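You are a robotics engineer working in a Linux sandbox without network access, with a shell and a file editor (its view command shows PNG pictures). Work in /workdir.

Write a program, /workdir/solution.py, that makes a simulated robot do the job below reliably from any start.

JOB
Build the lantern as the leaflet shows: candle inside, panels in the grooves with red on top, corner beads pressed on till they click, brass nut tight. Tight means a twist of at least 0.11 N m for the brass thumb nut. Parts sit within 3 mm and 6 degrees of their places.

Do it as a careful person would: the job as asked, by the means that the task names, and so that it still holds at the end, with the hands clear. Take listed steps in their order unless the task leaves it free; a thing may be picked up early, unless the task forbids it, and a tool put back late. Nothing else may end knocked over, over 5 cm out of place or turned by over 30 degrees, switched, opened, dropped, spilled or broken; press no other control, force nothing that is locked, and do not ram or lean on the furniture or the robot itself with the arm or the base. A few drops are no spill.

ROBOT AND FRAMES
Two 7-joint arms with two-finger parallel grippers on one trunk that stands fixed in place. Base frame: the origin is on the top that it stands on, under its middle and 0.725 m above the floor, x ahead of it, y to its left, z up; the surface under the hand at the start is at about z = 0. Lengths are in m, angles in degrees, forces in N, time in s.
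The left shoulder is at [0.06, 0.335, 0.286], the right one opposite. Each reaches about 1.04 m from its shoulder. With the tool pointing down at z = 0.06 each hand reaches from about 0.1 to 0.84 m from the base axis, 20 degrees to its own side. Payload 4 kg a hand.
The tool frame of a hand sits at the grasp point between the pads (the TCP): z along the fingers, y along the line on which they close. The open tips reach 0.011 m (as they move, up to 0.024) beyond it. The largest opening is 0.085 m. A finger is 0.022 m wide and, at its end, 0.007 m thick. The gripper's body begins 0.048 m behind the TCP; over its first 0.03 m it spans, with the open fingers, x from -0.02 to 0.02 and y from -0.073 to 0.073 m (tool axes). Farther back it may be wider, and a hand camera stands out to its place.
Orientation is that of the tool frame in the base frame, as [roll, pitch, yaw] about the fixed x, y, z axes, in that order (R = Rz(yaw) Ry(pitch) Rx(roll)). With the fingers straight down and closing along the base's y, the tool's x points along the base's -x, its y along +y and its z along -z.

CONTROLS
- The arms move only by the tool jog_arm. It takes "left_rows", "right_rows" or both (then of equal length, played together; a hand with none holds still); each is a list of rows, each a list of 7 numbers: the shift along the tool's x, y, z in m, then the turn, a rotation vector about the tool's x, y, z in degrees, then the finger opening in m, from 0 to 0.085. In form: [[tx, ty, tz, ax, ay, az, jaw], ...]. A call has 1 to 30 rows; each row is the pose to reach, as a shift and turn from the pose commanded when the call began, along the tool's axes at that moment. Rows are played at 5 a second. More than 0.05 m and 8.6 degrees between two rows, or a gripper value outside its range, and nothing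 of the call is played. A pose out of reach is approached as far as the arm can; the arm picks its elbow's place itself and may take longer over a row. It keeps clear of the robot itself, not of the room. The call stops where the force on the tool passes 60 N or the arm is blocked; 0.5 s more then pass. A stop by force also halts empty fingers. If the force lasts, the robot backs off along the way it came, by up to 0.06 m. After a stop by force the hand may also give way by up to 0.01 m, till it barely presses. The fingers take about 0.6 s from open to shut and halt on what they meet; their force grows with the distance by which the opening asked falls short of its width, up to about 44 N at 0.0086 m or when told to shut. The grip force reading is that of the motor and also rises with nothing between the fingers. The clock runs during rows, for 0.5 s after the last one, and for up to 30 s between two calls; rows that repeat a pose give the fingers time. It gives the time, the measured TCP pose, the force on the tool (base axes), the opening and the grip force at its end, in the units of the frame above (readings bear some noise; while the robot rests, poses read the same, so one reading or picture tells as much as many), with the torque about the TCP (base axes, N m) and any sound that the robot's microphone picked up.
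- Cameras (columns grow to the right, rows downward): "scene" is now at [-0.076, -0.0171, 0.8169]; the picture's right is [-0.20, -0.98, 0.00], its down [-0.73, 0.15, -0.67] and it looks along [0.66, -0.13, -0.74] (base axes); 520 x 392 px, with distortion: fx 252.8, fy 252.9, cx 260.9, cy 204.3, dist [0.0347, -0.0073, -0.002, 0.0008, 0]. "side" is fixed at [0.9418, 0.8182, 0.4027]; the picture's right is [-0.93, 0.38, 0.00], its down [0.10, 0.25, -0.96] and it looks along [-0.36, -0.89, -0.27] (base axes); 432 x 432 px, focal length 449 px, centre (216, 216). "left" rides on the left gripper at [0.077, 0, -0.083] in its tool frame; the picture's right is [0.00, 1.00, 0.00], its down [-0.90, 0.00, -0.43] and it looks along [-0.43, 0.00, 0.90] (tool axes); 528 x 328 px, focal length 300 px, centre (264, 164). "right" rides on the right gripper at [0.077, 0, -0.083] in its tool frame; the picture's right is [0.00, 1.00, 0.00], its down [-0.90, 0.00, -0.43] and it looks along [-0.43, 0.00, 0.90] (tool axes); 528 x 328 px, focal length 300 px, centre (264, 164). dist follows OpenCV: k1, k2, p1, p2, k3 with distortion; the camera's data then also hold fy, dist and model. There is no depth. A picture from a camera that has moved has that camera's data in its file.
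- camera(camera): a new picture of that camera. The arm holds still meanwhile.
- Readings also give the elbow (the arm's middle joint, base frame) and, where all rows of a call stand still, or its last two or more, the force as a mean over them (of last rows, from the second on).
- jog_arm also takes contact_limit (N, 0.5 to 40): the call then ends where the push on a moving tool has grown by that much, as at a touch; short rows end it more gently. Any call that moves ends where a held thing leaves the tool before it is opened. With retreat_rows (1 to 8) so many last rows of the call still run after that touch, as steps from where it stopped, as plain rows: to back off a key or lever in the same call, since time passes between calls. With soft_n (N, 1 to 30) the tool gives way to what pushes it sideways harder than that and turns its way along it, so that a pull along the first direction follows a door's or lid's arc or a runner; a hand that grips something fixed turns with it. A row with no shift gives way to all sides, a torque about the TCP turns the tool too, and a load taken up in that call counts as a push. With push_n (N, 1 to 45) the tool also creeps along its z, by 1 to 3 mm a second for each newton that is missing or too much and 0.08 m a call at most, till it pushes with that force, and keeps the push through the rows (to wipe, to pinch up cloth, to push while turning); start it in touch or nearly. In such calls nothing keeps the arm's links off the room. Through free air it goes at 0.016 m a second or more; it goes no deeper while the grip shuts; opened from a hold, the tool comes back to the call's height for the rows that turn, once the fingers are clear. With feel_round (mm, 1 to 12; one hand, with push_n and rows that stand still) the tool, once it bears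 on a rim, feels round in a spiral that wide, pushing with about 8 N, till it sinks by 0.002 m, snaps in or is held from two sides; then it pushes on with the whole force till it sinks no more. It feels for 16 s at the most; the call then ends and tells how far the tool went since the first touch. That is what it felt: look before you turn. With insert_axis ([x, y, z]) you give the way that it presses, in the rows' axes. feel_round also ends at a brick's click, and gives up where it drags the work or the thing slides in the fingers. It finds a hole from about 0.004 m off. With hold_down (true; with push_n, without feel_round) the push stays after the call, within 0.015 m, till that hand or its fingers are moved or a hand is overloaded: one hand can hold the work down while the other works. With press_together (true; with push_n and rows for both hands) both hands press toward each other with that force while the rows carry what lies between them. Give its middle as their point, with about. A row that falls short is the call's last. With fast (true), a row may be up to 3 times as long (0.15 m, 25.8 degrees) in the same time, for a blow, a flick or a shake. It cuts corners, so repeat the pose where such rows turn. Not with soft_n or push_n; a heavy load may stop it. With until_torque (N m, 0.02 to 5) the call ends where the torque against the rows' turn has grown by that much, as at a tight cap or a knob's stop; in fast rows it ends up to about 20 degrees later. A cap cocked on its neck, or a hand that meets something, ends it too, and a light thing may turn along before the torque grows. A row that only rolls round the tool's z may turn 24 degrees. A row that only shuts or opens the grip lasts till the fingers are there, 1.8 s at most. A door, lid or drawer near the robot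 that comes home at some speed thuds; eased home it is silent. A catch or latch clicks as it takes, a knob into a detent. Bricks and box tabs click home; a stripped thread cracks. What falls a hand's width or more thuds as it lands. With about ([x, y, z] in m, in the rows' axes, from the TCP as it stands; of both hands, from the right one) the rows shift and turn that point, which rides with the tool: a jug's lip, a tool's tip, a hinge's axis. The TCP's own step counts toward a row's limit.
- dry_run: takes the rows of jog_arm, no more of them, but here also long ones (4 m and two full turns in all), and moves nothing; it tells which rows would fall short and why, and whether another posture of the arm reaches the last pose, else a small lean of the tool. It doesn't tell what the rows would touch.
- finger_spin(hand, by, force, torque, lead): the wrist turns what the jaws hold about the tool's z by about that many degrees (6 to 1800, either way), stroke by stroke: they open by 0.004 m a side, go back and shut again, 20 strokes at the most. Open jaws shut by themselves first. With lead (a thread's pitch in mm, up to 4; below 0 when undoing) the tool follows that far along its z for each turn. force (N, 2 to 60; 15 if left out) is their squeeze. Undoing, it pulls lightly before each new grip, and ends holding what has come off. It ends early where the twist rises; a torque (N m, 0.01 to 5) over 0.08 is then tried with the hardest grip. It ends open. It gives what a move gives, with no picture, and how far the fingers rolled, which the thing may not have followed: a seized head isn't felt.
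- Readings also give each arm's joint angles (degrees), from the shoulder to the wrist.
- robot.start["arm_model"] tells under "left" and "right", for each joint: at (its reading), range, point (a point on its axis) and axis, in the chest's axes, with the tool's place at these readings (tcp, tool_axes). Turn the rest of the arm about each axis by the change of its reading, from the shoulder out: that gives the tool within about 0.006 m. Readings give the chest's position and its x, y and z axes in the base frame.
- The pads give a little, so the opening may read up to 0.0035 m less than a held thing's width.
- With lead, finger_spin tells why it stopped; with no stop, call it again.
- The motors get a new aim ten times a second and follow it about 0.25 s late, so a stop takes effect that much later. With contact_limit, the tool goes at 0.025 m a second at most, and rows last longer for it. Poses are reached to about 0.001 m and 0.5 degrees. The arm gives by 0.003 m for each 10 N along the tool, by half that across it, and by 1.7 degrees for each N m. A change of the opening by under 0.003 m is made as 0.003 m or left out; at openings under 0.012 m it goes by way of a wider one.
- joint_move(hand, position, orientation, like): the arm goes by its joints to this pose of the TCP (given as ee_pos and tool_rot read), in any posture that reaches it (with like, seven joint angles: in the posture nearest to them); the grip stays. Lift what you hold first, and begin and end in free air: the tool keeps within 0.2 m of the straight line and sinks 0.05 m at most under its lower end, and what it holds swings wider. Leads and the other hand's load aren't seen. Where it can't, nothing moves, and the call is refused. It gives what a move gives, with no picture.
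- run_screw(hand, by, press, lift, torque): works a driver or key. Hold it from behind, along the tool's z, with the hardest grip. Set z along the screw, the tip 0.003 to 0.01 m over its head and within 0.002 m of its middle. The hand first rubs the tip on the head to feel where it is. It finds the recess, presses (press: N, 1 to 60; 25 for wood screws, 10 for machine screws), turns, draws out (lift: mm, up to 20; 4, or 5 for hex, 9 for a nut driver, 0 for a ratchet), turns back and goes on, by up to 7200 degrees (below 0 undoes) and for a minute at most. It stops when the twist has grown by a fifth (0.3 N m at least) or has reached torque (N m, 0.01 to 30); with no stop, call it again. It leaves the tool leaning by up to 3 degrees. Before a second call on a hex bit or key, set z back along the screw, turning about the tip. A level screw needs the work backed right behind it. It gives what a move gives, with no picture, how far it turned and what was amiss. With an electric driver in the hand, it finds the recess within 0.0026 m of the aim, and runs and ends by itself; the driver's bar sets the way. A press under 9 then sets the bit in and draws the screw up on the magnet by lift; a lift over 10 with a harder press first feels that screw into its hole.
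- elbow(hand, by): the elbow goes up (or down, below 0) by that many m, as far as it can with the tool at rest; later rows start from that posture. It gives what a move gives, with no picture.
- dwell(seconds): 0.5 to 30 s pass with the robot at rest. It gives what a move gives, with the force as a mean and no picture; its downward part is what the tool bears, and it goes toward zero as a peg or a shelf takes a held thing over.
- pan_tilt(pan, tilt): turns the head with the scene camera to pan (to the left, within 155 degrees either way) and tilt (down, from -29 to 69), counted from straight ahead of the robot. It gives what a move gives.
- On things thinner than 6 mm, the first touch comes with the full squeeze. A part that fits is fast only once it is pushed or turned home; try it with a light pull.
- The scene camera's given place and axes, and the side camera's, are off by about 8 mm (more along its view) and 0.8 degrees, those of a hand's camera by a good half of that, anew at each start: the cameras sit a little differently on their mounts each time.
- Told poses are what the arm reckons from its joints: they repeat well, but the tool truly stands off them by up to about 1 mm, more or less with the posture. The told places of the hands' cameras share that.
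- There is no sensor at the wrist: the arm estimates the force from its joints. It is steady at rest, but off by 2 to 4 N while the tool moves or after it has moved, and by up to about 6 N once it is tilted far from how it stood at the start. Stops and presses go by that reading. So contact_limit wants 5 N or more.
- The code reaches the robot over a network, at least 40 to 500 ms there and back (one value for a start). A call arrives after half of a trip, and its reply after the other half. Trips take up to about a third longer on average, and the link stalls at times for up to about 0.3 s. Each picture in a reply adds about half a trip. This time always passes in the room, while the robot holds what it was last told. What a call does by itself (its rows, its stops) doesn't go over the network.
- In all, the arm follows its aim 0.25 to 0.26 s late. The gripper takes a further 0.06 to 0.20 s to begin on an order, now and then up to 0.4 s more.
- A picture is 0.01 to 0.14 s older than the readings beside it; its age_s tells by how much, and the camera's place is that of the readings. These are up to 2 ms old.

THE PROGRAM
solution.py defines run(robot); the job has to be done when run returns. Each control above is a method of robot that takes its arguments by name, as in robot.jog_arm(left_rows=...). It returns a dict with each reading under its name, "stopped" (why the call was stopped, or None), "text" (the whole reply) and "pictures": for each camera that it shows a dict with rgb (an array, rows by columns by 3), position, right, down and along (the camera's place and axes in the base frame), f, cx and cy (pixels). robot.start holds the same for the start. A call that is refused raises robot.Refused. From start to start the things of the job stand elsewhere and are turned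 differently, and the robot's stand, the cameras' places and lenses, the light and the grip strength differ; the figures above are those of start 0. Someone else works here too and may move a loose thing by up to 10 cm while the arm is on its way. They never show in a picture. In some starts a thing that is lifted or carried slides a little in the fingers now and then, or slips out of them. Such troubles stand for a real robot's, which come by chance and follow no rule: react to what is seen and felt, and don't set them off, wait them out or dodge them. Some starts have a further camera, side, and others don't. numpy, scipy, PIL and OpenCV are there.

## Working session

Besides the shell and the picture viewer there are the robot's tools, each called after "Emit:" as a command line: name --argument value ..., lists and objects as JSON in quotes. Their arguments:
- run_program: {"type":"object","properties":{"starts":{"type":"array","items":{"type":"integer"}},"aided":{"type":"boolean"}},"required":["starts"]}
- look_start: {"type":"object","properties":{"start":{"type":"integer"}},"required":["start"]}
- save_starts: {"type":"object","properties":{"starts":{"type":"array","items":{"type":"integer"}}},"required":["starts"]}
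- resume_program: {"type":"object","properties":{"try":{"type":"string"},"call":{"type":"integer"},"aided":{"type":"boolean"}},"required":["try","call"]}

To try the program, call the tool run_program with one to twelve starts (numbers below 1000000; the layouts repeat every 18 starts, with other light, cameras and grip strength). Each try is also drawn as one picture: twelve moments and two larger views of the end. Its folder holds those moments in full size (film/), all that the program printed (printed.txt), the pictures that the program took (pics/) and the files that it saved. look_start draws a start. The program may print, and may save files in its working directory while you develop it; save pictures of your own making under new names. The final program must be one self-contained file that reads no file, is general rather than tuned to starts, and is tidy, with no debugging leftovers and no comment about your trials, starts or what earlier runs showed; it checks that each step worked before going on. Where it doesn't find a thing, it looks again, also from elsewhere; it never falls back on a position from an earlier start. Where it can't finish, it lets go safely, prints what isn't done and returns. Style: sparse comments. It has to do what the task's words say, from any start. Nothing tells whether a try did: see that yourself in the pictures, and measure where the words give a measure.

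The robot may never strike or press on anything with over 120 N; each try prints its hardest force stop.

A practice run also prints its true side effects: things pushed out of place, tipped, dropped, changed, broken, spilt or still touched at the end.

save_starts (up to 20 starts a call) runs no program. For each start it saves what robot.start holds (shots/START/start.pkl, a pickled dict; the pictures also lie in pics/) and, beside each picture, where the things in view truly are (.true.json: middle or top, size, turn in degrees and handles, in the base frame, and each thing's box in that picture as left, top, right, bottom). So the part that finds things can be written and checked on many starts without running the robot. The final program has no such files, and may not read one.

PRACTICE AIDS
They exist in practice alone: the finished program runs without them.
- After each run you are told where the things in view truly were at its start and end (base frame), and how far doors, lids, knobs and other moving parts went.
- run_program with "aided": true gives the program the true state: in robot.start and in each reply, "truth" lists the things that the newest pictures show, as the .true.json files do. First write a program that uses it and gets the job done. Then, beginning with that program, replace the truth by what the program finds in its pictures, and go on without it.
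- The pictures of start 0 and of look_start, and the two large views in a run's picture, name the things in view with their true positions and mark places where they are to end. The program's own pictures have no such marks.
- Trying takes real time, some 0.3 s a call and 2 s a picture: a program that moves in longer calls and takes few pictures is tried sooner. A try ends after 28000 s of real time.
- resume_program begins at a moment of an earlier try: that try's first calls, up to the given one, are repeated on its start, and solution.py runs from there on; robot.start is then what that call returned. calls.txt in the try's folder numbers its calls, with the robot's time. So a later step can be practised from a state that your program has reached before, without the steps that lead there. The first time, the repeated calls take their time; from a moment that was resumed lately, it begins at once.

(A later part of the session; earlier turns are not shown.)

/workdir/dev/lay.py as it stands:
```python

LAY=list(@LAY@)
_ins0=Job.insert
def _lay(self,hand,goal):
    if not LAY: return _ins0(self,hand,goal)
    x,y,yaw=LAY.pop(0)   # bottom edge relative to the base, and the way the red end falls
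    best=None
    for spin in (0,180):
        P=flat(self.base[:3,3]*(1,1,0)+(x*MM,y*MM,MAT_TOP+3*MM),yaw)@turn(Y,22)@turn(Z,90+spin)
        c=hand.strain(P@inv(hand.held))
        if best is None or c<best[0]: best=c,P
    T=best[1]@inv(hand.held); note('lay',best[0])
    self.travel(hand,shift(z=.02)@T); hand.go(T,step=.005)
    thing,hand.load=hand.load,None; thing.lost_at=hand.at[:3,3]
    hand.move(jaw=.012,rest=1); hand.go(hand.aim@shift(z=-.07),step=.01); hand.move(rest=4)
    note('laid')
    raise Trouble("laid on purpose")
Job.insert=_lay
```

```bash
cd /workdir; wc -l src/*.py; cat dev/build.sh; cat dev/mkl.sh; cat dev/mkx.sh; cat dev/main.py; ls runs | tail -20
```

```text
   87 src/10_geom.py
   70 src/20_shape.py
   96 src/25_models.py
  154 src/30_view.py
  223 src/35_find.py
  165 src/40_hand.py
  210 src/50_plan.py
  653 src/60_job.py
 1658 total
#!/bin/bash
# build.sh main.py [nodebug]
cd /workdir; cat src/[1-8]*.py $1 > solution.py; [ -z "$2" ] && cat dev/dbg.py >> solution.py; python3 -m py_compile solution.py
#!/bin/bash
# mkl.sh RUN VIEW LAYS [code]
cd /workdir/dev; python3 resume.py $1 $2 "${4:-pass}"; sed "s/@LAY@/$3/" lay.py >> rmain.py; cd ..; dev/build.sh dev/rmain.py
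#!/bin/bash
# mkx.sh RUN VIEW DROPS [code]
cd /workdir/dev; python3 resume.py $1 $2 "${4:-pass}"; sed "s/@DROPS@/$3/" dropx.py >> rmain.py; [ -n "$5" ] && cat $5 >> rmain.py; cd ..; dev/build.sh dev/rmain.py


def run(robot):
    job = Job(robot)
    try:
        job.build()
    except (Trouble, Stuck) as trouble:
        print(trouble)
    job.finish()
021_start64
022_start54
023_start57
024_start79
024_start83
024_start84
024_start85
024_start86
024_start88
026_start85
027_start79
027_start85
028_start67
028_start69
028_start71
028_start78
029_start57
030_start57
031_start57
032_start57
```

```bash
cd /workdir; cat src/10_geom.py src/20_shape.py src/25_models.py src/30_view.py
```

```text
"""Builds the festive lantern in the leaflet's order, guided by the two hand cameras."""
import collections
import functools
import itertools

import cv2
import numpy as np
from scipy.spatial import ConvexHull, cKDTree
from scipy.spatial.transform import Rotation

MM = 0.001
X, Y, Z = np.eye(3)


# ---------------------------------------------------------------- poses

def unit(v):
    return v / np.maximum(np.linalg.norm(v, axis=-1, keepdims=True), 1e-12)


def pose(p=(0, 0, 0), R=np.eye(3)):
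    T = np.eye(4)
    T[:3, :3], T[:3, 3] = R, p
    return T


def shift(x=0.0, y=0.0, z=0.0):
    return pose((x, y, z))


def turn(axis, degrees):
    return pose(R=cv2.Rodrigues(np.radians(degrees) * np.asarray(axis, float))[0])


def nudge(x):
    return pose(x[:3], cv2.Rodrigues(np.array(x[3:6], float))[0])


def inv(T):
    return pose(-T[:3, :3].T @ T[:3, 3], T[:3, :3].T)


def apply(T, points):
    return np.asarray(points) @ T[:3, :3].T + T[:3, 3]


def rotvec(T):
    return Rotation.from_matrix(T[:3, :3]).as_rotvec(degrees=True)


def wrap(angle, period=360.0):
    return (angle + period / 2) % period - period / 2


def yaw_of(T):
    return np.degrees(np.arctan2(T[1, 0] - T[0, 1], T[0, 0] + T[1, 1]))


def tilt_of(T):
    return np.degrees(np.arctan2(np.hypot(T[0, 2], T[1, 2]), T[2, 2]))


def flat(p, yaw=0.0):
    return pose(p) @ turn(Z, yaw)


def along(p, axis):
    """The pose at p whose z runs along the axis and whose y is level."""
    return flat(p, np.degrees(np.arctan2(axis[1], axis[0]))) @ turn(Y, np.degrees(np.arctan2(np.hypot(*axis[:2]), axis[2])))


def gap(a, b):
    return np.linalg.norm(a[:3, 3] - b[:3, 3])


def angle_between(a, b):
    return np.linalg.norm(rotvec(inv(a) @ b))


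FLIP = turn(Y, 180)


def down(p, yaw=0.0, lean=0.0):
    """Tool pointing down; at yaw 0 the fingers close along y and the camera is on the robot's side."""
    return flat(p, yaw) @ FLIP @ turn(Y, lean)


# ---------------------------------------------------------------- shapes

def box(x, y, z):
    spans = [s if np.ndim(s) else (-s / 2, s / 2) for s in (x, y, z)]
    return np.array([(a, b, c) for a in spans[0] for b in spans[1] for c in spans[2]]) * MM


def lathe(profile, sides=24):
    a = np.arange(sides) * 2 * np.pi / sides
    return np.vstack([np.c_[r * np.cos(a), r * np.sin(a), np.full(sides, z)] for r, z in profile]) * MM


def square(side, z, x=0.0, y=0.0):
    return np.array([(x + a * side / 2, y + b * side / 2, z) for a, b in ((1, 1), (-1, 1), (-1, -1), (1, -1))]) * MM


class Shape:
    """Convex solids plus outlines drawn on faces (anticlockwise); `blind` solids only hide things."""

    def __init__(self, solids, loops=(), blind=(), crease=50, tone=None):
        self.tone, self.solids = tone, [*solids, *blind]
        self.points = np.vstack(self.solids)
        self.centre = (self.points.min(0) + self.points.max(0)) / 2
        self.size = np.linalg.norm(self.points - self.centre, axis=1).max() + MM
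        self.planes = [np.unique(ConvexHull(s).equations.round(7), axis=0) for s in self.solids]
        edges = []
        for solid in solids:
            hull = ConvexHull(solid)
            for i, others in enumerate(hull.neighbors):
                for k, j in enumerate(others):
                    n1, n2 = hull.equations[[i, j], :3]
                    if j > i and n1 @ n2 < 0.9999:
                        a, b = solid[np.delete(hull.simplices[i], k)]
                        edges.append([*a, *b, *n1, *n2, n1 @ n2 < np.cos(np.radians(crease))])
        for loop in loops:
            n = unit(np.cross(loop[1] - loop[0], loop[2] - loop[1]))
            edges += [[*a, *b, *n, *n, True] for a, b in zip(loop, np.roll(loop, -1, 0))]
        edges = np.array(edges, float).reshape(-1, 13)
        self.a, self.b, self.n1, self.n2 = (edges[:, k:k + 3] for k in (0, 3, 6, 9))
        self.sharp = edges[:, 12] > 0

    def cloud(self):
        """Points that fill the shape, some 6 mm apart."""
        parts = [self.points]
        for solid, planes in zip(self.solids, self.planes):
            axes = (np.linspace(a, b, int((b - a) / (7 * MM)) + 2) for a, b in zip(solid.min(0), solid.max(0)))
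            grid = np.stack(np.meshgrid(*axes), -1).reshape(-1, 3)
            parts.append(grid[(grid @ planes[:, :3].T + planes[:, 3]).max(1) < 1e-6])
        points = np.vstack(parts)
        return points[np.unique((points / (3 * MM)).round(), axis=0, return_index=True)[1]]

    def distance(self, points):
        """A lower bound on the distance to the nearest of the points."""
        return min((planes[:, :3] @ points.T + planes[:, 3:]).max(0).min(initial=1.0) for planes in self.planes)

    def hides(self, eye, points, slack=0.25 * MM):
        hidden = np.zeros(len(points), bool)
        if not (np.linalg.norm(np.cross(self.centre - eye, unit(points - eye)), axis=1) < self.size).any():
            return hidden
        for planes in self.planes:
            start = planes[:, :3] @ eye + planes[:, 3] + slack
            rate = (points - eye) @ planes[:, :3].T
            t = -start / np.where(np.abs(rate) < 1e-12, 1e-12, rate)
            enter = np.where(rate < 0, t, 0).max(1)
            leave = np.where(rate >= 0, t, 1).min(1)
            hidden |= np.maximum(enter, 0) < np.minimum(leave, 1)
        return hidden


CORNERS = [(52, 52), (52, -52), (-52, -52), (-52, 52)]
MAT_TOP, BASE_TOP, MAT_HALF = 9 * MM, 25 * MM, np.array([146, 406]) * MM

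# Mean and spread of log green, red/green and blue/green, relative to the mat's colour.
COLOURS = {"mat": ((-0.12, 0.01, 0.01), (0.2, 0.03, 0.04)), "table": ((-0.1, 0.15, -0.21), (0.16, 0.03, 0.05)),
           "pale": ((-0.35, 0.08, -0.07), (0.25, 0.06, 0.08)), "wood": ((-0.85, 0.3, -0.2), (0.33, 0.08, 0.11)),
           "red": ((-1.3, 1.1, 0.1), (0.5, 0.3, 0.17)), "blue": ((-1.4, -0.1, 0.7), (0.45, 0.3, 0.2)),
           "slate": ((-0.85, -0.11, 0.19), (0.25, 0.05, 0.06)), "brass": ((-0.6, 0.25, -0.8), (0.45, 0.1, 0.27)),
           "wax": ((0.17, -0.03, 0.08), (0.15, 0.035, 0.04))}


class Kind:
    """A part of the kit, with its origin in the middle of the face it stands on; sizes are given in mm.

    grip: its width between the fingers, the height at which they hold it, how far their tips go past that and how
    far it can slide in them; fit: how far it goes into its place, its play there and what may be left of the way
    once it is in; middle: the height of its bulk; sides: how many ways round it fits, 0 if it is round;
    tilts: the ways it may lie; split: the height at which its second colour begins."""

    def __init__(self, name, shape, colours=(), grip=(0, 0, 0, 0), fit=(0, 0, 0), middle=0, sides=0, tilts=(0,),
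                 split=np.inf):
        self.name, self.shape, self.colours, self.sides, self.tilts = name, shape, colours, sides, tilts
        self.width, self.hold, self.depth, self.slack = np.array(grip) * MM
        self.stroke, self.play, self.rest = np.array(fit) * MM
        self.middle, self.split = middle * MM, split * MM
        self.radius = np.hypot(*shape.points[:, :2].T).max()


def post_shape():
    ribs = [np.vstack([box((2 * a, 9 * a), (2 * b, 9 * b), (0, 106)),
                       box((3.5 * a, 9 * a), (3.5 * b, 9 * b), (106, 110))]) for a in (1, -1) for b in (1, -1)]
    return Shape([*ribs, lathe([(3, 110), (3, 129), (1.7, 132)], 12), box(7.7, 7.7, (-12, 0))],
                 blind=[box(17, 17, (0, 106)), box(10, 10, (0, 110))])


BASE = Kind("base", Shape(
    [box(136, 136, (-16, 0))],
    [*(square(8.3, 0, *c) for c in CORNERS), lathe([(19.4, 8.4)], 32), lathe([(23.7, 8.4)], 32)],
    [lathe([(23.5, 0), (23.5, 8.2)])]), ["wood"], sides=4)
CANDLE = Kind("candle", Shape(
    [lathe([(18.75, 0), (18.75, 41.5)], 32), lathe([(3, 41.5), (4.5, 48.5), (0.8, 61)], 12)]),
    ["wax"], (37.5, 26, 11, 24), (8.4, 0.7, 3.5), middle=21, tilts=(0, 18, 90))
POST = Kind("post", post_shape(), ["wood", "brass"], (18, 86, 16, 28), (12, 0.35, 6), middle=55, sides=4,
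            split=111)
STRIPE = np.array([(46, -1.5, 43.2), (46, -1.5, 45.6), (-46, -1.5, 45.6), (-46, -1.5, 43.2)]) * MM
PANEL = Kind("panel", Shape([box(93, 3, (0, 108))], [STRIPE, STRIPE * (-1, -1, 1)]), ["blue", "red"], (3, 68, 16, 30),
             (110, 0.8, 35), middle=54, sides=2, split=44)
FIELDS = [(Shape([box(93, 3, (0, 44))]), ["blue"]), (Shape([box(93, 3, (44, 108))]), ["red"])]
FRAME = Kind("top frame", Shape(
    [box(136, 136, (0, 10)), box(22, 22, (10, 30)), lathe([(3, 30), (3, 59.5), (2, 61)], 12)],
    [*(square(8.5, 10, *c) for c in CORNERS), *(square(26, 10, a * 22 / 52, b * 22 / 52) for a, b in CORNERS)]),
    ["wood"], (22, 21, 8, 15), (22, 0.9, 4), middle=10, sides=4)
BEAD = Kind("bead", Shape(
    [lathe([(8, 0), (9.9, 4), (9.9, 15), (4.8, 20)])], [lathe([(3.8, 0)], 12)[::-1]], crease=180, tone=(1, -1, -0.6)),
    ["red"], (20, 10, 7, 12), (12, 0.9, 6), middle=10, tilts=(0, 25, 90, 134, 180))
ROOF = Kind("roof", Shape(
    [np.vstack([square(84.6, 0), square(84.6, 3.5), square(30, 23)]), box(30, 30, (23, 40))], [square(7.6, 40)]),
    ["slate"], (30, 32, 6.5, 13), (15, 0.9, 4), middle=15, sides=4)
NUT = Kind("nut", Shape(
    [lathe([(13.1, 0), (13.1, 15.5)]), lathe([(12, 15.5), (12, 18), (2, 29)])], [lathe([(3.8, 0)], 12)[::-1]],
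    crease=180), ["brass"], (26.4, 9, 6, 13), (11, 0.9, 9.6), middle=11, tilts=(0, 23, 90, 131))
RACKS = {POST: Kind("rack", Shape([box(40, 66, (0, 14))])), PANEL: Kind("rack", Shape([box(60, 60, (0, 21))]))}
EAVES = Shape([], blind=[box(136, y, (-110, 0)) for y in ((-68, -66), (66, 68))]
              + [box(x, 136, (-110, 0)) for x in ((-68, -66), (66, 68))])

UPPER_ARM, FOREARM, WRIST = 0.4208, 0.3143, 0.3095
MOUNT = pose((0.077, 0, -0.083)) @ turn(Z, 90) @ turn(X, -25.47)


def tip(opening):
    """How far the fingertips reach beyond the TCP."""
    return np.sqrt(0.0571 ** 2 - (opening / 2 - 0.0054) ** 2) - 0.0330


def finger_solids(opening):
    y, z = opening / MM / 2, tip(opening) / MM
    side = [box(22.5, (y, y + 7), (z - 38, z)),
            np.vstack([box(16, (y, y + 13), (z - 8, z - 6)), box(18, (y, y + 15), (z - 42, z - 40))]),
            box(28, (y, y + 26), (z - 54, z - 39)),
            np.vstack([box(38, (y, y + 14), (z - 62, z - 46)), box(38, (4, 22), (-70, -50))]),
            np.vstack([box(16, (y + 14, y + 28), (z - 52, z - 42)), box(16, (45, 66 + y / 5), (-75, -60))])]
    return side + [s * (1, -1, 1) for s in side]


@functools.lru_cache(None)
def fingers(opening_mm):
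    return Shape([], blind=finger_solids(opening_mm * MM))


@functools.lru_cache(None)
def gripper(opening_mm):
    """The whole hand, with its camera and the wrist."""
    return Shape([], blind=[*finger_solids(opening_mm * MM), box(42, 80, (-100, -38)),
                            lathe([(39, -98), (48, -150), (48, -350)], 12),
                            box((-55, 0), 60, (-124, -80)), box((0, 102), 30, (-125, -74)),
                            box((0, 85), 96, (-187, -140))])
# ---------------------------------------------------------------- pictures and model fitting

def sample(image, uv):
    """The image's values at a table of pixel positions."""
    if not uv.size:
        return np.zeros((*uv.shape[:-1], *image.shape[2:]))
    return cv2.remap(image, uv.astype(np.float32), None, cv2.INTER_LINEAR, borderMode=cv2.BORDER_REPLICATE)


def hidden(eye, points, things):
    """Which points these (shape, pose) pairs hide from the eye."""
    mask = np.zeros(len(points), bool)
    for shape, T in things:
        back = inv(T)
        mask |= shape.hides(apply(back, eye), apply(back, points), -0.5 * MM)
    return mask


class View:
    def __init__(self, picture, hand):
        self.rgb = np.ascontiguousarray(picture["rgb"])
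        self.img = cv2.GaussianBlur(self.rgb.astype(np.float32), (0, 0), 0.6)
        self.f, self.centre = picture["f"], np.array([picture["cx"], picture["cy"]]) - 0.5
        self.size = np.array(self.rgb.shape[1::-1])
        self.hand, self.opening, self.reading = hand, hand.opening, hand.at[:3, 3] + hand.bias
        told = pose(picture["position"], np.c_[picture["right"], picture["down"], picture["along"]])
        u, _, vt = np.linalg.svd(told[:3, :3])
        told[:3, :3] = u @ vt
        self.told = told @ inv(MOUNT)

    @property
    def tool(self):
        return pose(self.hand.offset - self.hand.bias) @ self.told @ pose(self.hand.lever)

    @property
    def cam(self):
        return self.tool @ self.hand.mount

    def pixels(self, local):
        return local[..., :2] / np.maximum(local[..., 2:], 1e-4) * self.f + self.centre

    def project(self, points):
        return self.pixels(apply(inv(self.cam), points))

    def scale(self, point):
        return self.f / np.linalg.norm(point - self.cam[:3, 3])

    def inside(self, uv, margin=0):
        return np.all((uv >= margin) & (uv <= self.size - 1 - margin), -1)

    def colours(self, uv):
        return sample(self.img, uv)

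    def cover(self, things):
        """The pixels that these (shape, pose) pairs cover."""
        mask = np.zeros(self.rgb.shape[:2], np.uint8)
        for shape, T in things:
            for solid in shape.solids:
                uv = np.clip(self.project(apply(T, solid)), -2000, 2000)
                cv2.fillConvexPoly(mask, cv2.convexHull(np.round(uv * 8).astype(np.int32)), 1, shift=3)
        return mask

    def shows(self, points, others=()):
        """Which points are in the picture and behind neither the fingers nor other things."""
        things = [(fingers(round(self.opening / MM)), self.tool), *others]
        return self.inside(self.project(points), 3) & ~hidden(self.cam[:3, 3], points, things)


def outline(view, shape, T, spacing=4.0):
    """Points on the edges that a shape shows (in its own frame), their outward normals in the picture,
    and whether each is on the silhouette."""
    local = inv(view.cam) @ T
    eye = inv(local)[:3, 3]
    sight = unit(eye - shape.a)
    f1, f2 = (sight * shape.n1).sum(1), (sight * shape.n2).sum(1)
    rim = (f1 > 0) != (f2 > 0)
    use = np.flatnonzero(rim | (shape.sharp & (np.minimum(f1, f2) > 0.12)))
    ua, ub = (view.pixels(apply(local, e[use])) for e in (shape.a, shape.b))
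    length = np.minimum(np.linalg.norm(ub - ua, axis=1), 600)
    count = np.where(length > 1.0, np.maximum(length // spacing - 1, 1), 0).astype(int)
    row = np.repeat(np.arange(len(use)), count)
    part = (np.arange(len(row)) - np.repeat(np.cumsum(count) - count, count) + 1) / (count[row] + 1)
    edge = use[row]
    points = shape.a[edge] + part[:, None] * (shape.b[edge] - shape.a[edge])
    normals = unit((ub - ua)[row]) @ np.array([[0, 1], [-1, 0]])
    out = view.pixels(apply(local, points + MM * unit(shape.n1 + shape.n2)[edge])) - view.pixels(apply(local, points))
    normals *= np.where((out * normals).sum(1) < 0, -1, 1)[:, None]
    seen = ~shape.hides(eye, points)
    return points[seen], normals[seen], rim[edge][seen]


def edge_profiles(view, shape, uv, normals, rim, steps):
    """Edge strength along each normal. A shape's tone is the colour direction in which it stands out."""
    along = normals @ np.array([[0, 1], [-1, 0]])
    span = np.r_[steps[0] - 1, steps[0] - 0.5, steps, steps[-1] + 0.5, steps[-1] + 1]
    line = uv[:, None] + span[None, :, None] * normals[:, None]
    colour = sum(view.colours(line + k * along[:, None]) for k in (-1.0, 0, 1.0)) / 3
    change = colour[:, :-4] - colour[:, 4:]
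    strength = np.linalg.norm(change, axis=2)
    if shape.tone is not None:
        strength[rim] = np.maximum(change[rim] @ unit(np.array(shape.tone, float)), 0)
    return strength


def find_edges(view, shape, uv, normals, rim, reach):
    steps = np.arange(-reach - 0.5, reach + 0.6, 0.5)
    g = edge_profiles(view, shape, uv, normals, rim, steps)
    left, mid, right = g[:, :-2], g[:, 1:-1], g[:, 2:]
    score = np.where((mid >= left) & (mid > right), np.sqrt(mid), 0) * np.exp(-0.7 * (steps[1:-1] / reach) ** 2)
    best, rows = score.argmax(1), np.arange(len(g))
    a, b, c = left[rows, best], mid[rows, best], right[rows, best]
    offset = steps[1:-1][best] + 0.25 * np.clip((a - c) / np.minimum(a - 2 * b + c, -1e-6), -1, 1)
    return offset, np.where(score[rows, best] > 0, np.clip((b - 5) / 15, 0, 1), 0)


class Fit:
    """Fits parameters so that modelled edges meet those in the pictures.

    `scene(x)` lists (view, shape, pose, things that may hide it); `spread` is the prior of x."""

    def __init__(self, scene, spread, reaches=(8, 5, 3, 2, 2), x=None):
        spread = np.array(spread, float)
        self.x = np.zeros(len(spread)) if x is None else np.array(x, float)
        for reach in reaches:
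            marks = [self.measure(*term, reach) for term in scene(self.x)]
            trust = np.concatenate([m[3] for m in marks])

            def misses(x):
                return np.concatenate([((view.project(apply(T, m[0])) - m[2]) * m[1]).sum(1)
                                       for (view, _, T, _), m in zip(scene(x), marks)])

            miss = misses(self.x)
            J = np.array([misses(self.x + 1e-3 * d) - miss for d in np.diag(spread)]).T * 1e3
            step, left = np.zeros(len(spread)), miss
            for scale in (reach, reach / 2, reach / 3, reach / 4):
                weight = 0.5 * trust / (1 + (left / scale) ** 2) ** 2
                H = J.T @ (J * weight[:, None]) + np.eye(len(spread))
                step = -np.linalg.solve(H, J.T @ (weight * miss) + self.x / spread)
                left = miss + J @ step
            self.x = self.x + step * spread
        hit = trust * np.exp(-0.5 * (left / 0.9) ** 2)
        self.hits = np.split(hit, np.cumsum([len(m[3]) for m in marks])[:-1])
        self.count, self.quality = len(hit), hit.sum() / max(len(hit), 8)

    @staticmethod
    def measure(view, shape, T, others, reach):
        points, normals, rim = outline(view, shape, T)
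        seen = view.shows(apply(T, points), others)
        points, normals, rim = points[seen], normals[seen], rim[seen]
        uv = view.project(apply(T, points))
        offset, trust = find_edges(view, shape, uv, normals, rim, reach)
        return points, normals, uv + offset[:, None] * normals, trust
```

```bash
cd /workdir; cat src/35_find.py src/40_hand.py
```

```text
# ---------------------------------------------------------------- finding things

DIRECTIONS = np.arange(12) * np.pi / 6


class Thing:
    def __init__(self, kind, T, score=1.0):
        self.kind, self.T, self.score = kind, T, score
        self.fast, self.blocked, self.presses, self.lost_at = False, False, 0, None

    @property
    def middle(self):
        return apply(self.T, Z * self.kind.middle)

    def way_out(self, tool):
        return -tool[:3, 2] if self.kind is PANEL and self.fallen else Z

    @property
    def fallen(self):
        return bool(self.kind.sides and tilt_of(self.T) > 20)


def bodies(things):
    return [(thing.kind.shape, thing.T) for thing in things]


def mat_colour(views):
    pixels = np.vstack([view.img[::3, ::3].reshape(-1, 3) for view in views])
    low, high = np.percentile(pixels[:, 2], (80, 93))
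    return np.median(pixels[(pixels[:, 2] >= low) & (pixels[:, 2] <= high)], 0)


@functools.lru_cache(12)
def colour_classes(view):
    r, g, b = np.moveaxis(np.log((view.img + 6) / (view.hand.mat + 6)), 2, 0).astype(np.float32)
    odds = {name: (1 + sum(((c - m) / s) ** 2 for c, m, s in zip((g, r - g, b - g), mean, spread)) / 12) ** -7.5
            / np.float32(np.prod(spread) ** 0.7) for name, (mean, spread) in COLOURS.items()}
    total = sum(odds.values()) + 0.02
    return {name: (p / total).astype(np.float32) for name, p in odds.items()}


def likeness(view, colours):
    return sum(colour_classes(view)[name] for name in colours)


@functools.lru_cache(12)
def clear_pixels(view):
    mask = 1 - cv2.dilate(view.cover([(fingers(round(view.opening / MM)), view.tool)]), np.ones((3, 3), np.uint8))
    mask[[0, -1]] = mask[:, [0, -1]] = 0
    return mask.astype(np.float32)


@functools.lru_cache(8)
def edge_maps(view, kind, slack):
    """For each direction, where an edge is near: first any edge, then one with the kind's colour behind it."""
    gx, gy = (cv2.Sobel(view.img, cv2.CV_32F, dx, 1 - dx, scale=0.25) for dx in (1, 0))
    xx, xy, yy = (gx * gx).sum(2), (gx * gy).sum(2), (gy * gy).sum(2)
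    like, disc = likeness(view, kind.colours), cv2.getStructuringElement(cv2.MORPH_ELLIPSE, (2 * slack + 1,) * 2)
    plain, own = [], []
    for c, s in zip(np.cos(DIRECTIONS).tolist(), np.sin(DIRECTIONS).tolist()):
        across = np.maximum(c * c * xx + 2 * c * s * xy + s * s * yy, 0)
        edge = np.clip((np.sqrt(across) - np.sqrt(np.maximum(xx + yy - across, 0)) - 3) / 15, 0, 1) * clear_pixels(view)
        plain.append(edge)
        own.append(edge * (0.2 + 0.8 * cv2.warpAffine(like, np.array([[1, 0, 2 * c], [0, 1, 2 * s]]), view.size)))
    maps = [cv2.blur(cv2.dilate(m, disc), disc.shape) * clear_pixels(view) for m in plain + own]
    return np.stack(maps).reshape(-1)


def sweep(views, kind, T, shifts, slack, others):
    """How well the kind's outline at T, shifted over the table, meets edges in the pictures."""
    total, count = np.zeros(len(shifts)), np.zeros(len(shifts))
    for view in views:
        points, normals, rim = outline(view, kind.shape, T, max(4, slack * view.scale(T[:3, 3]) * 2))
        points = apply(T, points)
        seen = ~hidden(view.cam[:3, 3], points, others)
        uv = view.project(points[seen] + shifts[:, None])
        u, v = np.moveaxis(np.clip(uv + 0.5, 0, view.size - 1).astype(int), 2, 0)
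        layer = np.round(np.arctan2(normals[:, 1], normals[:, 0]) / DIRECTIONS[1]).astype(int) % 12 + 12 * rim
        maps = edge_maps(view, kind, max(1, round(slack * view.scale(T[:3, 3] * (1, 1, 0)) * 0.7)))
        total += maps[(layer[seen] * view.size[1] + v) * view.size[0] + u].sum(1)
        count += clear_pixels(view)[v, u].sum(1)
    return total / (count + 8)


def refine(views, kind, T, others=(), reaches=(4, 3, 2, 2), spread=(0.004, 0.08)):
    """Fits a thing's pose; its score tells how well edges and colour agree."""
    centre = pose(apply(T, Z * kind.middle))
    moved = lambda x: centre @ nudge(x) @ inv(centre) @ T
    fit = Fit(lambda x: [(view, kind.shape, moved(x), others) for view in views], np.repeat(spread, 3), reaches)
    T, like, area = moved(fit.x), 0.0, 30.0
    bulks = [apply(P, shape.cloud.mean(0)) for shape, P in others]
    for view in views:
        eye = view.cam[:3, 3]
        nearer = [other for other, bulk in zip(others, bulks)
                  if bulk[2] > T[2, 3] and np.linalg.norm(bulk - eye) < np.linalg.norm(centre[:3, 3] - eye)]
        free = (1 - view.cover(nearer)) * clear_pixels(view)
        for shape, colours in FIELDS if kind is PANEL else [(kind.shape, kind.colours)]:
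            mask = view.cover([(shape, T)]) * free
            like, area = like + (mask * likeness(view, colours)).sum(), area + mask.sum()
    thing = Thing(kind, T, fit.quality * fit.count / (fit.count + 6) * min(1.0, like / area / (0.7 if kind is PANEL else 0.5)))
    thing.fit = fit
    return thing


def stances(kind, levels):
    """The poses in which a thing may rest, with its middle over the origin."""
    for tilt in kind.tilts:
        if kind.sides:
            yaws = np.arange(0, 360 / kind.sides, 6 if kind.radius > 0.03 else 15)
        else:
            yaws = np.arange(0, 360, 360 if tilt % 180 == 0 else 45 if tilt < 45 else 20)
        for yaw in yaws:
            T = turn(Z, yaw) @ turn(Y, tilt) @ shift(z=-kind.middle)
            lowest = apply(T, kind.shape.points)[:, 2].min()
            yield from (shift(z=level - lowest) @ T for level in levels)


def match(views, kind, spot, radius, levels, others=(), keep=4):
    """The best fit of a thing of this kind within the radius of a spot."""
    slack = max(1.5 * MM, 0.06 * kind.radius)
    steps = np.arange(-(radius // slack), radius // slack + 1) * slack
    shifts = np.array([(x, y, 0) for x in steps for y in steps if np.hypot(x, y) <= radius])
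    views = [view for view in views if view.inside(view.project([*spot[:2], levels[0]]), -radius * view.scale(spot))]
    found = []
    for T in stances(kind, levels):
        T = shift(*spot[:2]) @ T
        scores = sweep(views, kind, T, shifts, slack, others)
        found.append((scores.max(), pose(shifts[scores.argmax()]) @ T))
    found.sort(key=lambda item: -item[0])
    best = [T for _, T in found[:keep]] + [next(T for _, T in found if tilt_of(T) < 1)]
    reaches = (8, 5, 3, 2, 2) if slack > 2 * MM else (4, 3, 2, 2)
    return max((refine(views, kind, T, others, reaches) for T in best),
               key=lambda thing: thing.score + 0.04 * (tilt_of(thing.T) < 8))


def spots(views, kind, area, known, count):
    """Places where the kind's colour gathers and is not due to known things."""
    cell = 3 * MM
    grid = np.stack(np.meshgrid(*(np.arange(*span, cell) for span in area)), -1)
    layers = []
    for z in {POST: (0.05, 0.09, 0.12), PANEL: (0.08, 0.11)}.get(kind, [MAT_TOP + kind.middle]):
        like = seen = 0
        for view in views:
            uv = view.project(np.dstack([grid, np.full(grid.shape[:2], z)]))
            free = clear_pixels(view) * (1 - cv2.dilate(view.cover(bodies(known)), np.ones((5, 5), np.uint8)))
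            like, seen = like + sample(likeness(view, kind.colours) * free, uv), seen + sample(free, uv)
        layers.append(like / (seen + 0.3))
    layer, size = np.min(layers, 0), min(kind.radius, 0.03 if kind is PANEL else 1) / cell
    score = cv2.GaussianBlur(layer, (0, 0), size / 2.5) - 0.7 * cv2.GaussianBlur(layer, (0, 0), size * 1.2)
    found = []
    while len(found) < count and score.max() > 0.04:
        spot = grid.reshape(-1, 2)[score.argmax()]
        score[np.linalg.norm(grid - spot, axis=2) < 1.3 * size * cell + 0.004] = 0
        found.append(np.r_[spot, MAT_TOP])
    return found


def find(views, kind, area, known, levels, count=1, least=0.5):
    """Up to `count` things of this kind, the surest first."""
    found = []
    while len(found) < count:
        tried = []
        for spot in spots(views, kind, area, known + found, 7):
            radius = 0.032 if kind in (POST, PANEL) else max(0.012, 0.4 * kind.radius)
            thing = match(views, kind, spot, radius, levels, bodies(known + found))
            if all(np.linalg.norm(thing.middle - other.middle) > 0.015 for other in known + found):
                tried.append(thing)
                if thing.score > least + 0.1:
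                    break
        if not tried or max(thing.score for thing in tried) < least:
            break
        found.append(max(tried, key=lambda thing: thing.score))
    return found


def evidence(view, kind, area, known):
    """For each of the kind's colours, how much each pixel speaks for a thing that is not yet known."""
    alike = [thing for thing in known if set(thing.kind.colours) & set(kind.colours)]
    table = view.cover([(Shape([box(*(np.array(area) / MM), 1)]), np.eye(4))])
    free = table * (1 - cv2.dilate(view.cover(bodies(alike)), np.ones((7, 7), np.uint8)))
    bare = 1 - view.cover(bodies(known))
    return np.dstack([(likeness(view, [colour]) * free - 0.35 * bare) * clear_pixels(view) for colour in kind.colours])


def find_fallen(views, kind, area, known, random=np.random.default_rng(0)):
    """A thing in any pose: poses are bred to cover as much as they can of its unexplained colours."""
    points = random.permutation(kind.shape.cloud)[:70]
    paint, points = (points[:, 2] > kind.split).astype(int), points - Z * kind.middle
    faces = np.prod(np.ptp(kind.shape.points, axis=0)) / np.ptp(kind.shape.points, axis=0)
    maps = [evidence(view, kind, area, known) for view in views]

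    def merit(places, turns):
        R = turns.as_matrix()
        cloud = places[:, None] + points @ R.transpose(0, 2, 1)
        total = np.minimum(cloud[..., 2].min(1), 0) * 5
        for view, weights in zip(views, maps):
            u, v = np.moveaxis(np.clip(view.project(cloud) + 0.5, 0, view.size - 1).astype(int), 2, 0)
            sight = places - view.cam[:3, 3]
            size = np.abs(np.einsum("ni,nij->nj", sight, R)) @ faces / np.linalg.norm(sight, axis=1) ** 3
            total += weights[v, u, paint].mean(1) * size
        return total

    def breed():
        places = np.c_[random.uniform(*np.transpose(area), (6000, 2)), 0.01 + 0.16 * random.random(6000) ** 2]
        turns = Rotation.from_quat(random.normal(size=(6000, 4)))
        for spread in np.geomspace(1, 0.03, 24):
            parents = np.argsort(-merit(places, turns))[:60].repeat(20)
            change = random.normal(size=(1200, 6)) * spread * (np.arange(1200) % 20 > 0)[:, None]
            places, turns = places[parents] + 0.015 * change[:, :3], turns[parents] * Rotation.from_rotvec(0.4 * change[:, 3:])
        return pose(places[0], turns[0].as_matrix())

    found = []
    for T in (breed() for _ in range(3)):
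        guesses = [T] if kind is PANEL else []
        if kind is POST:
            guesses = [along(T[:3, 3], way * T[:3, 2]) @ turn(Z, roll) for way in (1, -1) for roll in (0, 30, 60)]
        found += [refine(views, kind, P @ shift(z=-kind.middle), bodies(known), (8, 5, 3, 2, 2)) for P in guesses]
        if kind is not POST:
            level = max(apply(T @ shift(z=-kind.middle), kind.shape.points)[:, 2].min(), 0)
            found.append(match(views, kind, T[:3, 3], 0.012, [level], bodies(known)))
    return max(found, key=lambda thing: thing.score)


# ---------------------------------------------------------------- hands

class Trouble(Exception):
    """A step went wrong and may be tried again."""


class Stuck(Exception):
    """The job cannot go on."""


class Hand:
    def __init__(self, robot, side):
        self.robot, self.side = robot, side
        self.sign = 1 if side == "left" else -1
        self.shoulder = np.array([0.06, 0.335 * self.sign, 0.286])
        self.mount, self.offset, self.lever, self.mat = MOUNT.copy(), np.zeros(3), np.zeros(3), None
        self.bias, self.knack, self.clicks = np.zeros(3), np.zeros(3), 0
        self.read(robot.start)
        self.aim, self.jaw = self.at.copy(), 0.085
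        self.load = self.held = self.refuge = None
        self.shunned, self.fell_short = [], False

    def read(self, reply):
        self.reply = reply
        get = lambda name: reply[f"{self.side}_{name}"]
        turned = Rotation.from_euler("xyz", get("tool_rot"), degrees=True).as_matrix()
        self.at, self.elbow = pose(get("ee_pos") - self.bias, turned), np.array(get("elbow"))
        self.force, self.twist, self.opening = np.array(get("contact_force")), get("wrist_torque")[2], get("opening")
        self.joints = get("joint angles")
        self.clicks += any(word in line for line in reply["text"].splitlines() if line.startswith("heard")
                           for word in ("snap", "click"))

    def order(self, control, **arguments):
        try:
            self.read(getattr(self.robot, control)(**arguments))
        except self.robot.Refused as refusal:
            raise Trouble(f"a move was refused ({refusal})")
        return self.reply["stopped"]

    def look(self):
        return View(self.robot.camera(camera=self.side)["pictures"][self.side], self)

    def align(self, views):
        """Relates the camera's told poses to the tool's readings, by a shift in either frame."""
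        terms = np.vstack([np.c_[np.eye(3), view.told[:3, :3]] for view in views] + [np.diag([0.4] * 3 + [0.1] * 3)])
        misses = np.concatenate([view.reading - view.told[:3, 3] for view in views] + [np.zeros(6)])
        self.offset, self.lever = np.split(np.linalg.lstsq(terms, misses, rcond=None)[0], 2)

    def bearing(self, T):
        x, y, _ = T[:3, 3] - self.shoulder
        return np.degrees(np.arctan2(y, x))

    def posture(self, T):
        """With the elbow up: how much further the arm could reach, and the forearm's direction."""
        wrist = apply(T, -WRIST * Z)
        stretch, line = np.linalg.norm(wrist - self.shoulder), unit(wrist - self.shoulder)
        droop = np.arccos(np.clip((FOREARM ** 2 + stretch ** 2 - UPPER_ARM ** 2) / (2 * FOREARM * stretch), -1, 1))
        forearm = line * np.cos(droop) + unit(line * line[2] - Z) * np.sin(droop)
        return min(0.714 - stretch, 0.55 * (wrist[2] - FOREARM * forearm[2] - 0.41)), forearm

    def strain(self, T, most_roll=150):
        """How awkward a pose is for the arm; infinite beyond its limits."""
        spare, forearm = self.posture(T)
        if spare < 0 or np.linalg.norm(apply(T, -WRIST * Z) - self.shoulder) < 0.27:
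            return np.inf
        x, y, z = forearm @ T[:3, :3]
        bend, roll = np.degrees([np.arccos(z), np.arctan2(y, x)])
        upright = wrap(yaw_of(T @ FLIP) - self.bearing(T) + 180)
        if not 25 < bend < 108 or max(abs(roll), abs(upright)) > most_roll or abs(roll - upright) > 110:
            return np.inf
        failures = sum(gap(P, T) < 0.012 and np.abs(P - T).max() < 0.4 for P in self.shunned)
        return (max(0.044 - spare, 0) / 0.04) ** 2 + (roll / 140) ** 4 + 1.5 * failures

    def within_reach(self, T, pivot, spare=0.0):
        """The pose, leant outwards about the pivot as far as the arm needs."""
        axis = unit(np.cross(pivot - self.shoulder, Z))
        leant = (pose(pivot) @ turn(axis, angle) @ pose(-pivot) @ T for angle in range(46))
        return next((P for P in leant if self.posture(P)[0] > spare), T)

    def swivel(self):
        """How far the elbow has swung off its highest place."""
        line = unit(apply(self.at, -WRIST * Z) - self.shoulder)
        arm, up = self.elbow - self.shoulder, unit(Z - line * line[2])
        return np.degrees(np.arctan2(abs(arm @ np.cross(up, line)), arm @ up))

    def heading(self, T):
        """The tool's yaw, counted the way round that the wrist allows."""
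        middle = self.bearing(T) + self.sign * 176
        return middle + wrap(yaw_of(T @ FLIP) - middle)

    def path(self, start, end, step=0.045):
        yaws = self.heading(start), self.heading(end)
        if abs(yaws[1] - yaws[0]) > 345:
            yaws = yaws[0], yaws[0] + wrap(yaws[1] - yaws[0])
        leans = [rotvec(turn(Z, -yaw) @ T @ FLIP) for yaw, T in zip(yaws, (start, end))]
        swing = abs(yaws[1] - yaws[0]) + np.linalg.norm(leans[1] - leans[0])
        count = int(np.ceil(max(gap(start, end) / step, swing / 8.2, 1) - 1e-6))
        mix = lambda a, b, s: a + (b - a) * s
        return [flat(mix(start[:3, 3], end[:3, 3], s), mix(*yaws, s)) @ nudge([0, 0, 0, *np.radians(mix(*leans, s))])
                @ FLIP for s in np.arange(1, count + 1) / count]

    def track(self, *corners, step):
        legs = [(a, b) for a, b in zip(corners, corners[1:]) if not np.allclose(a, b)]
        return [corners[0], *(T for leg in legs for T in self.path(*leg, step))]

    def play(self, poses, jaw, **options):
        rows = [[*map(float, (inv(self.aim) @ T)[:3, 3]), *map(float, rotvec(inv(self.aim) @ T)), float(jaw)]
                for T in poses]
        stopped, self.jaw = self.order("jog_arm", **{self.side + "_rows": rows}, **options), jaw
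        self.aim = self.at.copy() if stopped or "short by" in self.reply["text"] else poses[-1]
        if self.load and (self.opening < self.load.kind.width - 2.5 * MM or "left the tool" in (stopped or "")):
            self.load.lost_at, name, self.load = self.at[:3, 3], self.load.kind.name, None
            raise Trouble(f"the {name} left the fingers")
        return stopped

    def move(self, *targets, jaw=None, step=0.045, rest=0, **options):
        """Goes through the targets in straight lines; returns why it stopped early, if it did."""
        poses = [self.aim]
        for target in targets or [self.aim]:
            poses += self.path(poses[-1], target, step)
        poses = poses[1:] + [poses[-1]] * rest
        for first in range(0, len(poses), 30):
            stopped = self.play(poses[first:first + 30], self.jaw if jaw is None else jaw, **options)
            if stopped:
                return stopped
        return None

    def go(self, *targets, **options):
        """A move that should meet nothing."""
        stopped = self.move(*targets, **options)
        if gap(self.at, self.aim) > 4 * MM:
            self.aim = self.at.copy()
        if stopped or gap(self.at, targets[-1]) > 6 * MM:
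            self.fell_short = "short by" in self.reply["text"]
            raise Trouble(f"the {self.side} arm did not get there ({stopped or 'it fell short'})")

    def swing(self, *targets, jaw=None):
        """A long move, in legs between which the elbow is put up again."""
        poses = self.track(self.aim, *targets, step=0.045)[1:] or [targets[-1]]
        while poses:
            if self.swivel() > 20:
                self.order("elbow", hand=self.side, by=0.3)
            count = next((k for k, T in enumerate(poses) if angle_between(self.aim, T) > 75), len(poses))
            self.go(*poses[:count], jaw=jaw, step=0.046)
            poses = poses[count:]

    def unwind(self):
        """Brings an empty arm that fell short, or is bent over backwards, into the plain posture."""
        if not self.load and (self.fell_short or self.joints[5] < 0 or abs(self.joints[0]) > 100 and self.joints[1] < 0):
            self.move(shift(z=max(0.38 - self.aim[2, 3], 0)) @ self.aim)
            self.fell_short = False
            self.order("joint_move", hand=self.side, position=[0.5, 0.4 * self.sign, 0.38], orientation=[180, 0, 0],
                       like=[-8, 25, 0, 65, 0, 90, 8])
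            self.aim = self.at.copy()

    def settle(self, target, point, within=0.65 * MM):
        """Works off what friction leaves between the target and a point that rides with the tool."""
        for _ in range(3):
            miss = apply(target, point) - apply(self.at, point)
            if np.hypot(*miss[:2]) < within and abs(miss[2]) < 1.2 * MM:
                break
            self.go(pose(miss * np.clip(1 - 0.5 * MM / np.linalg.norm(miss), 0.5, 1)) @ self.aim)
        self.aim = target.copy()
```

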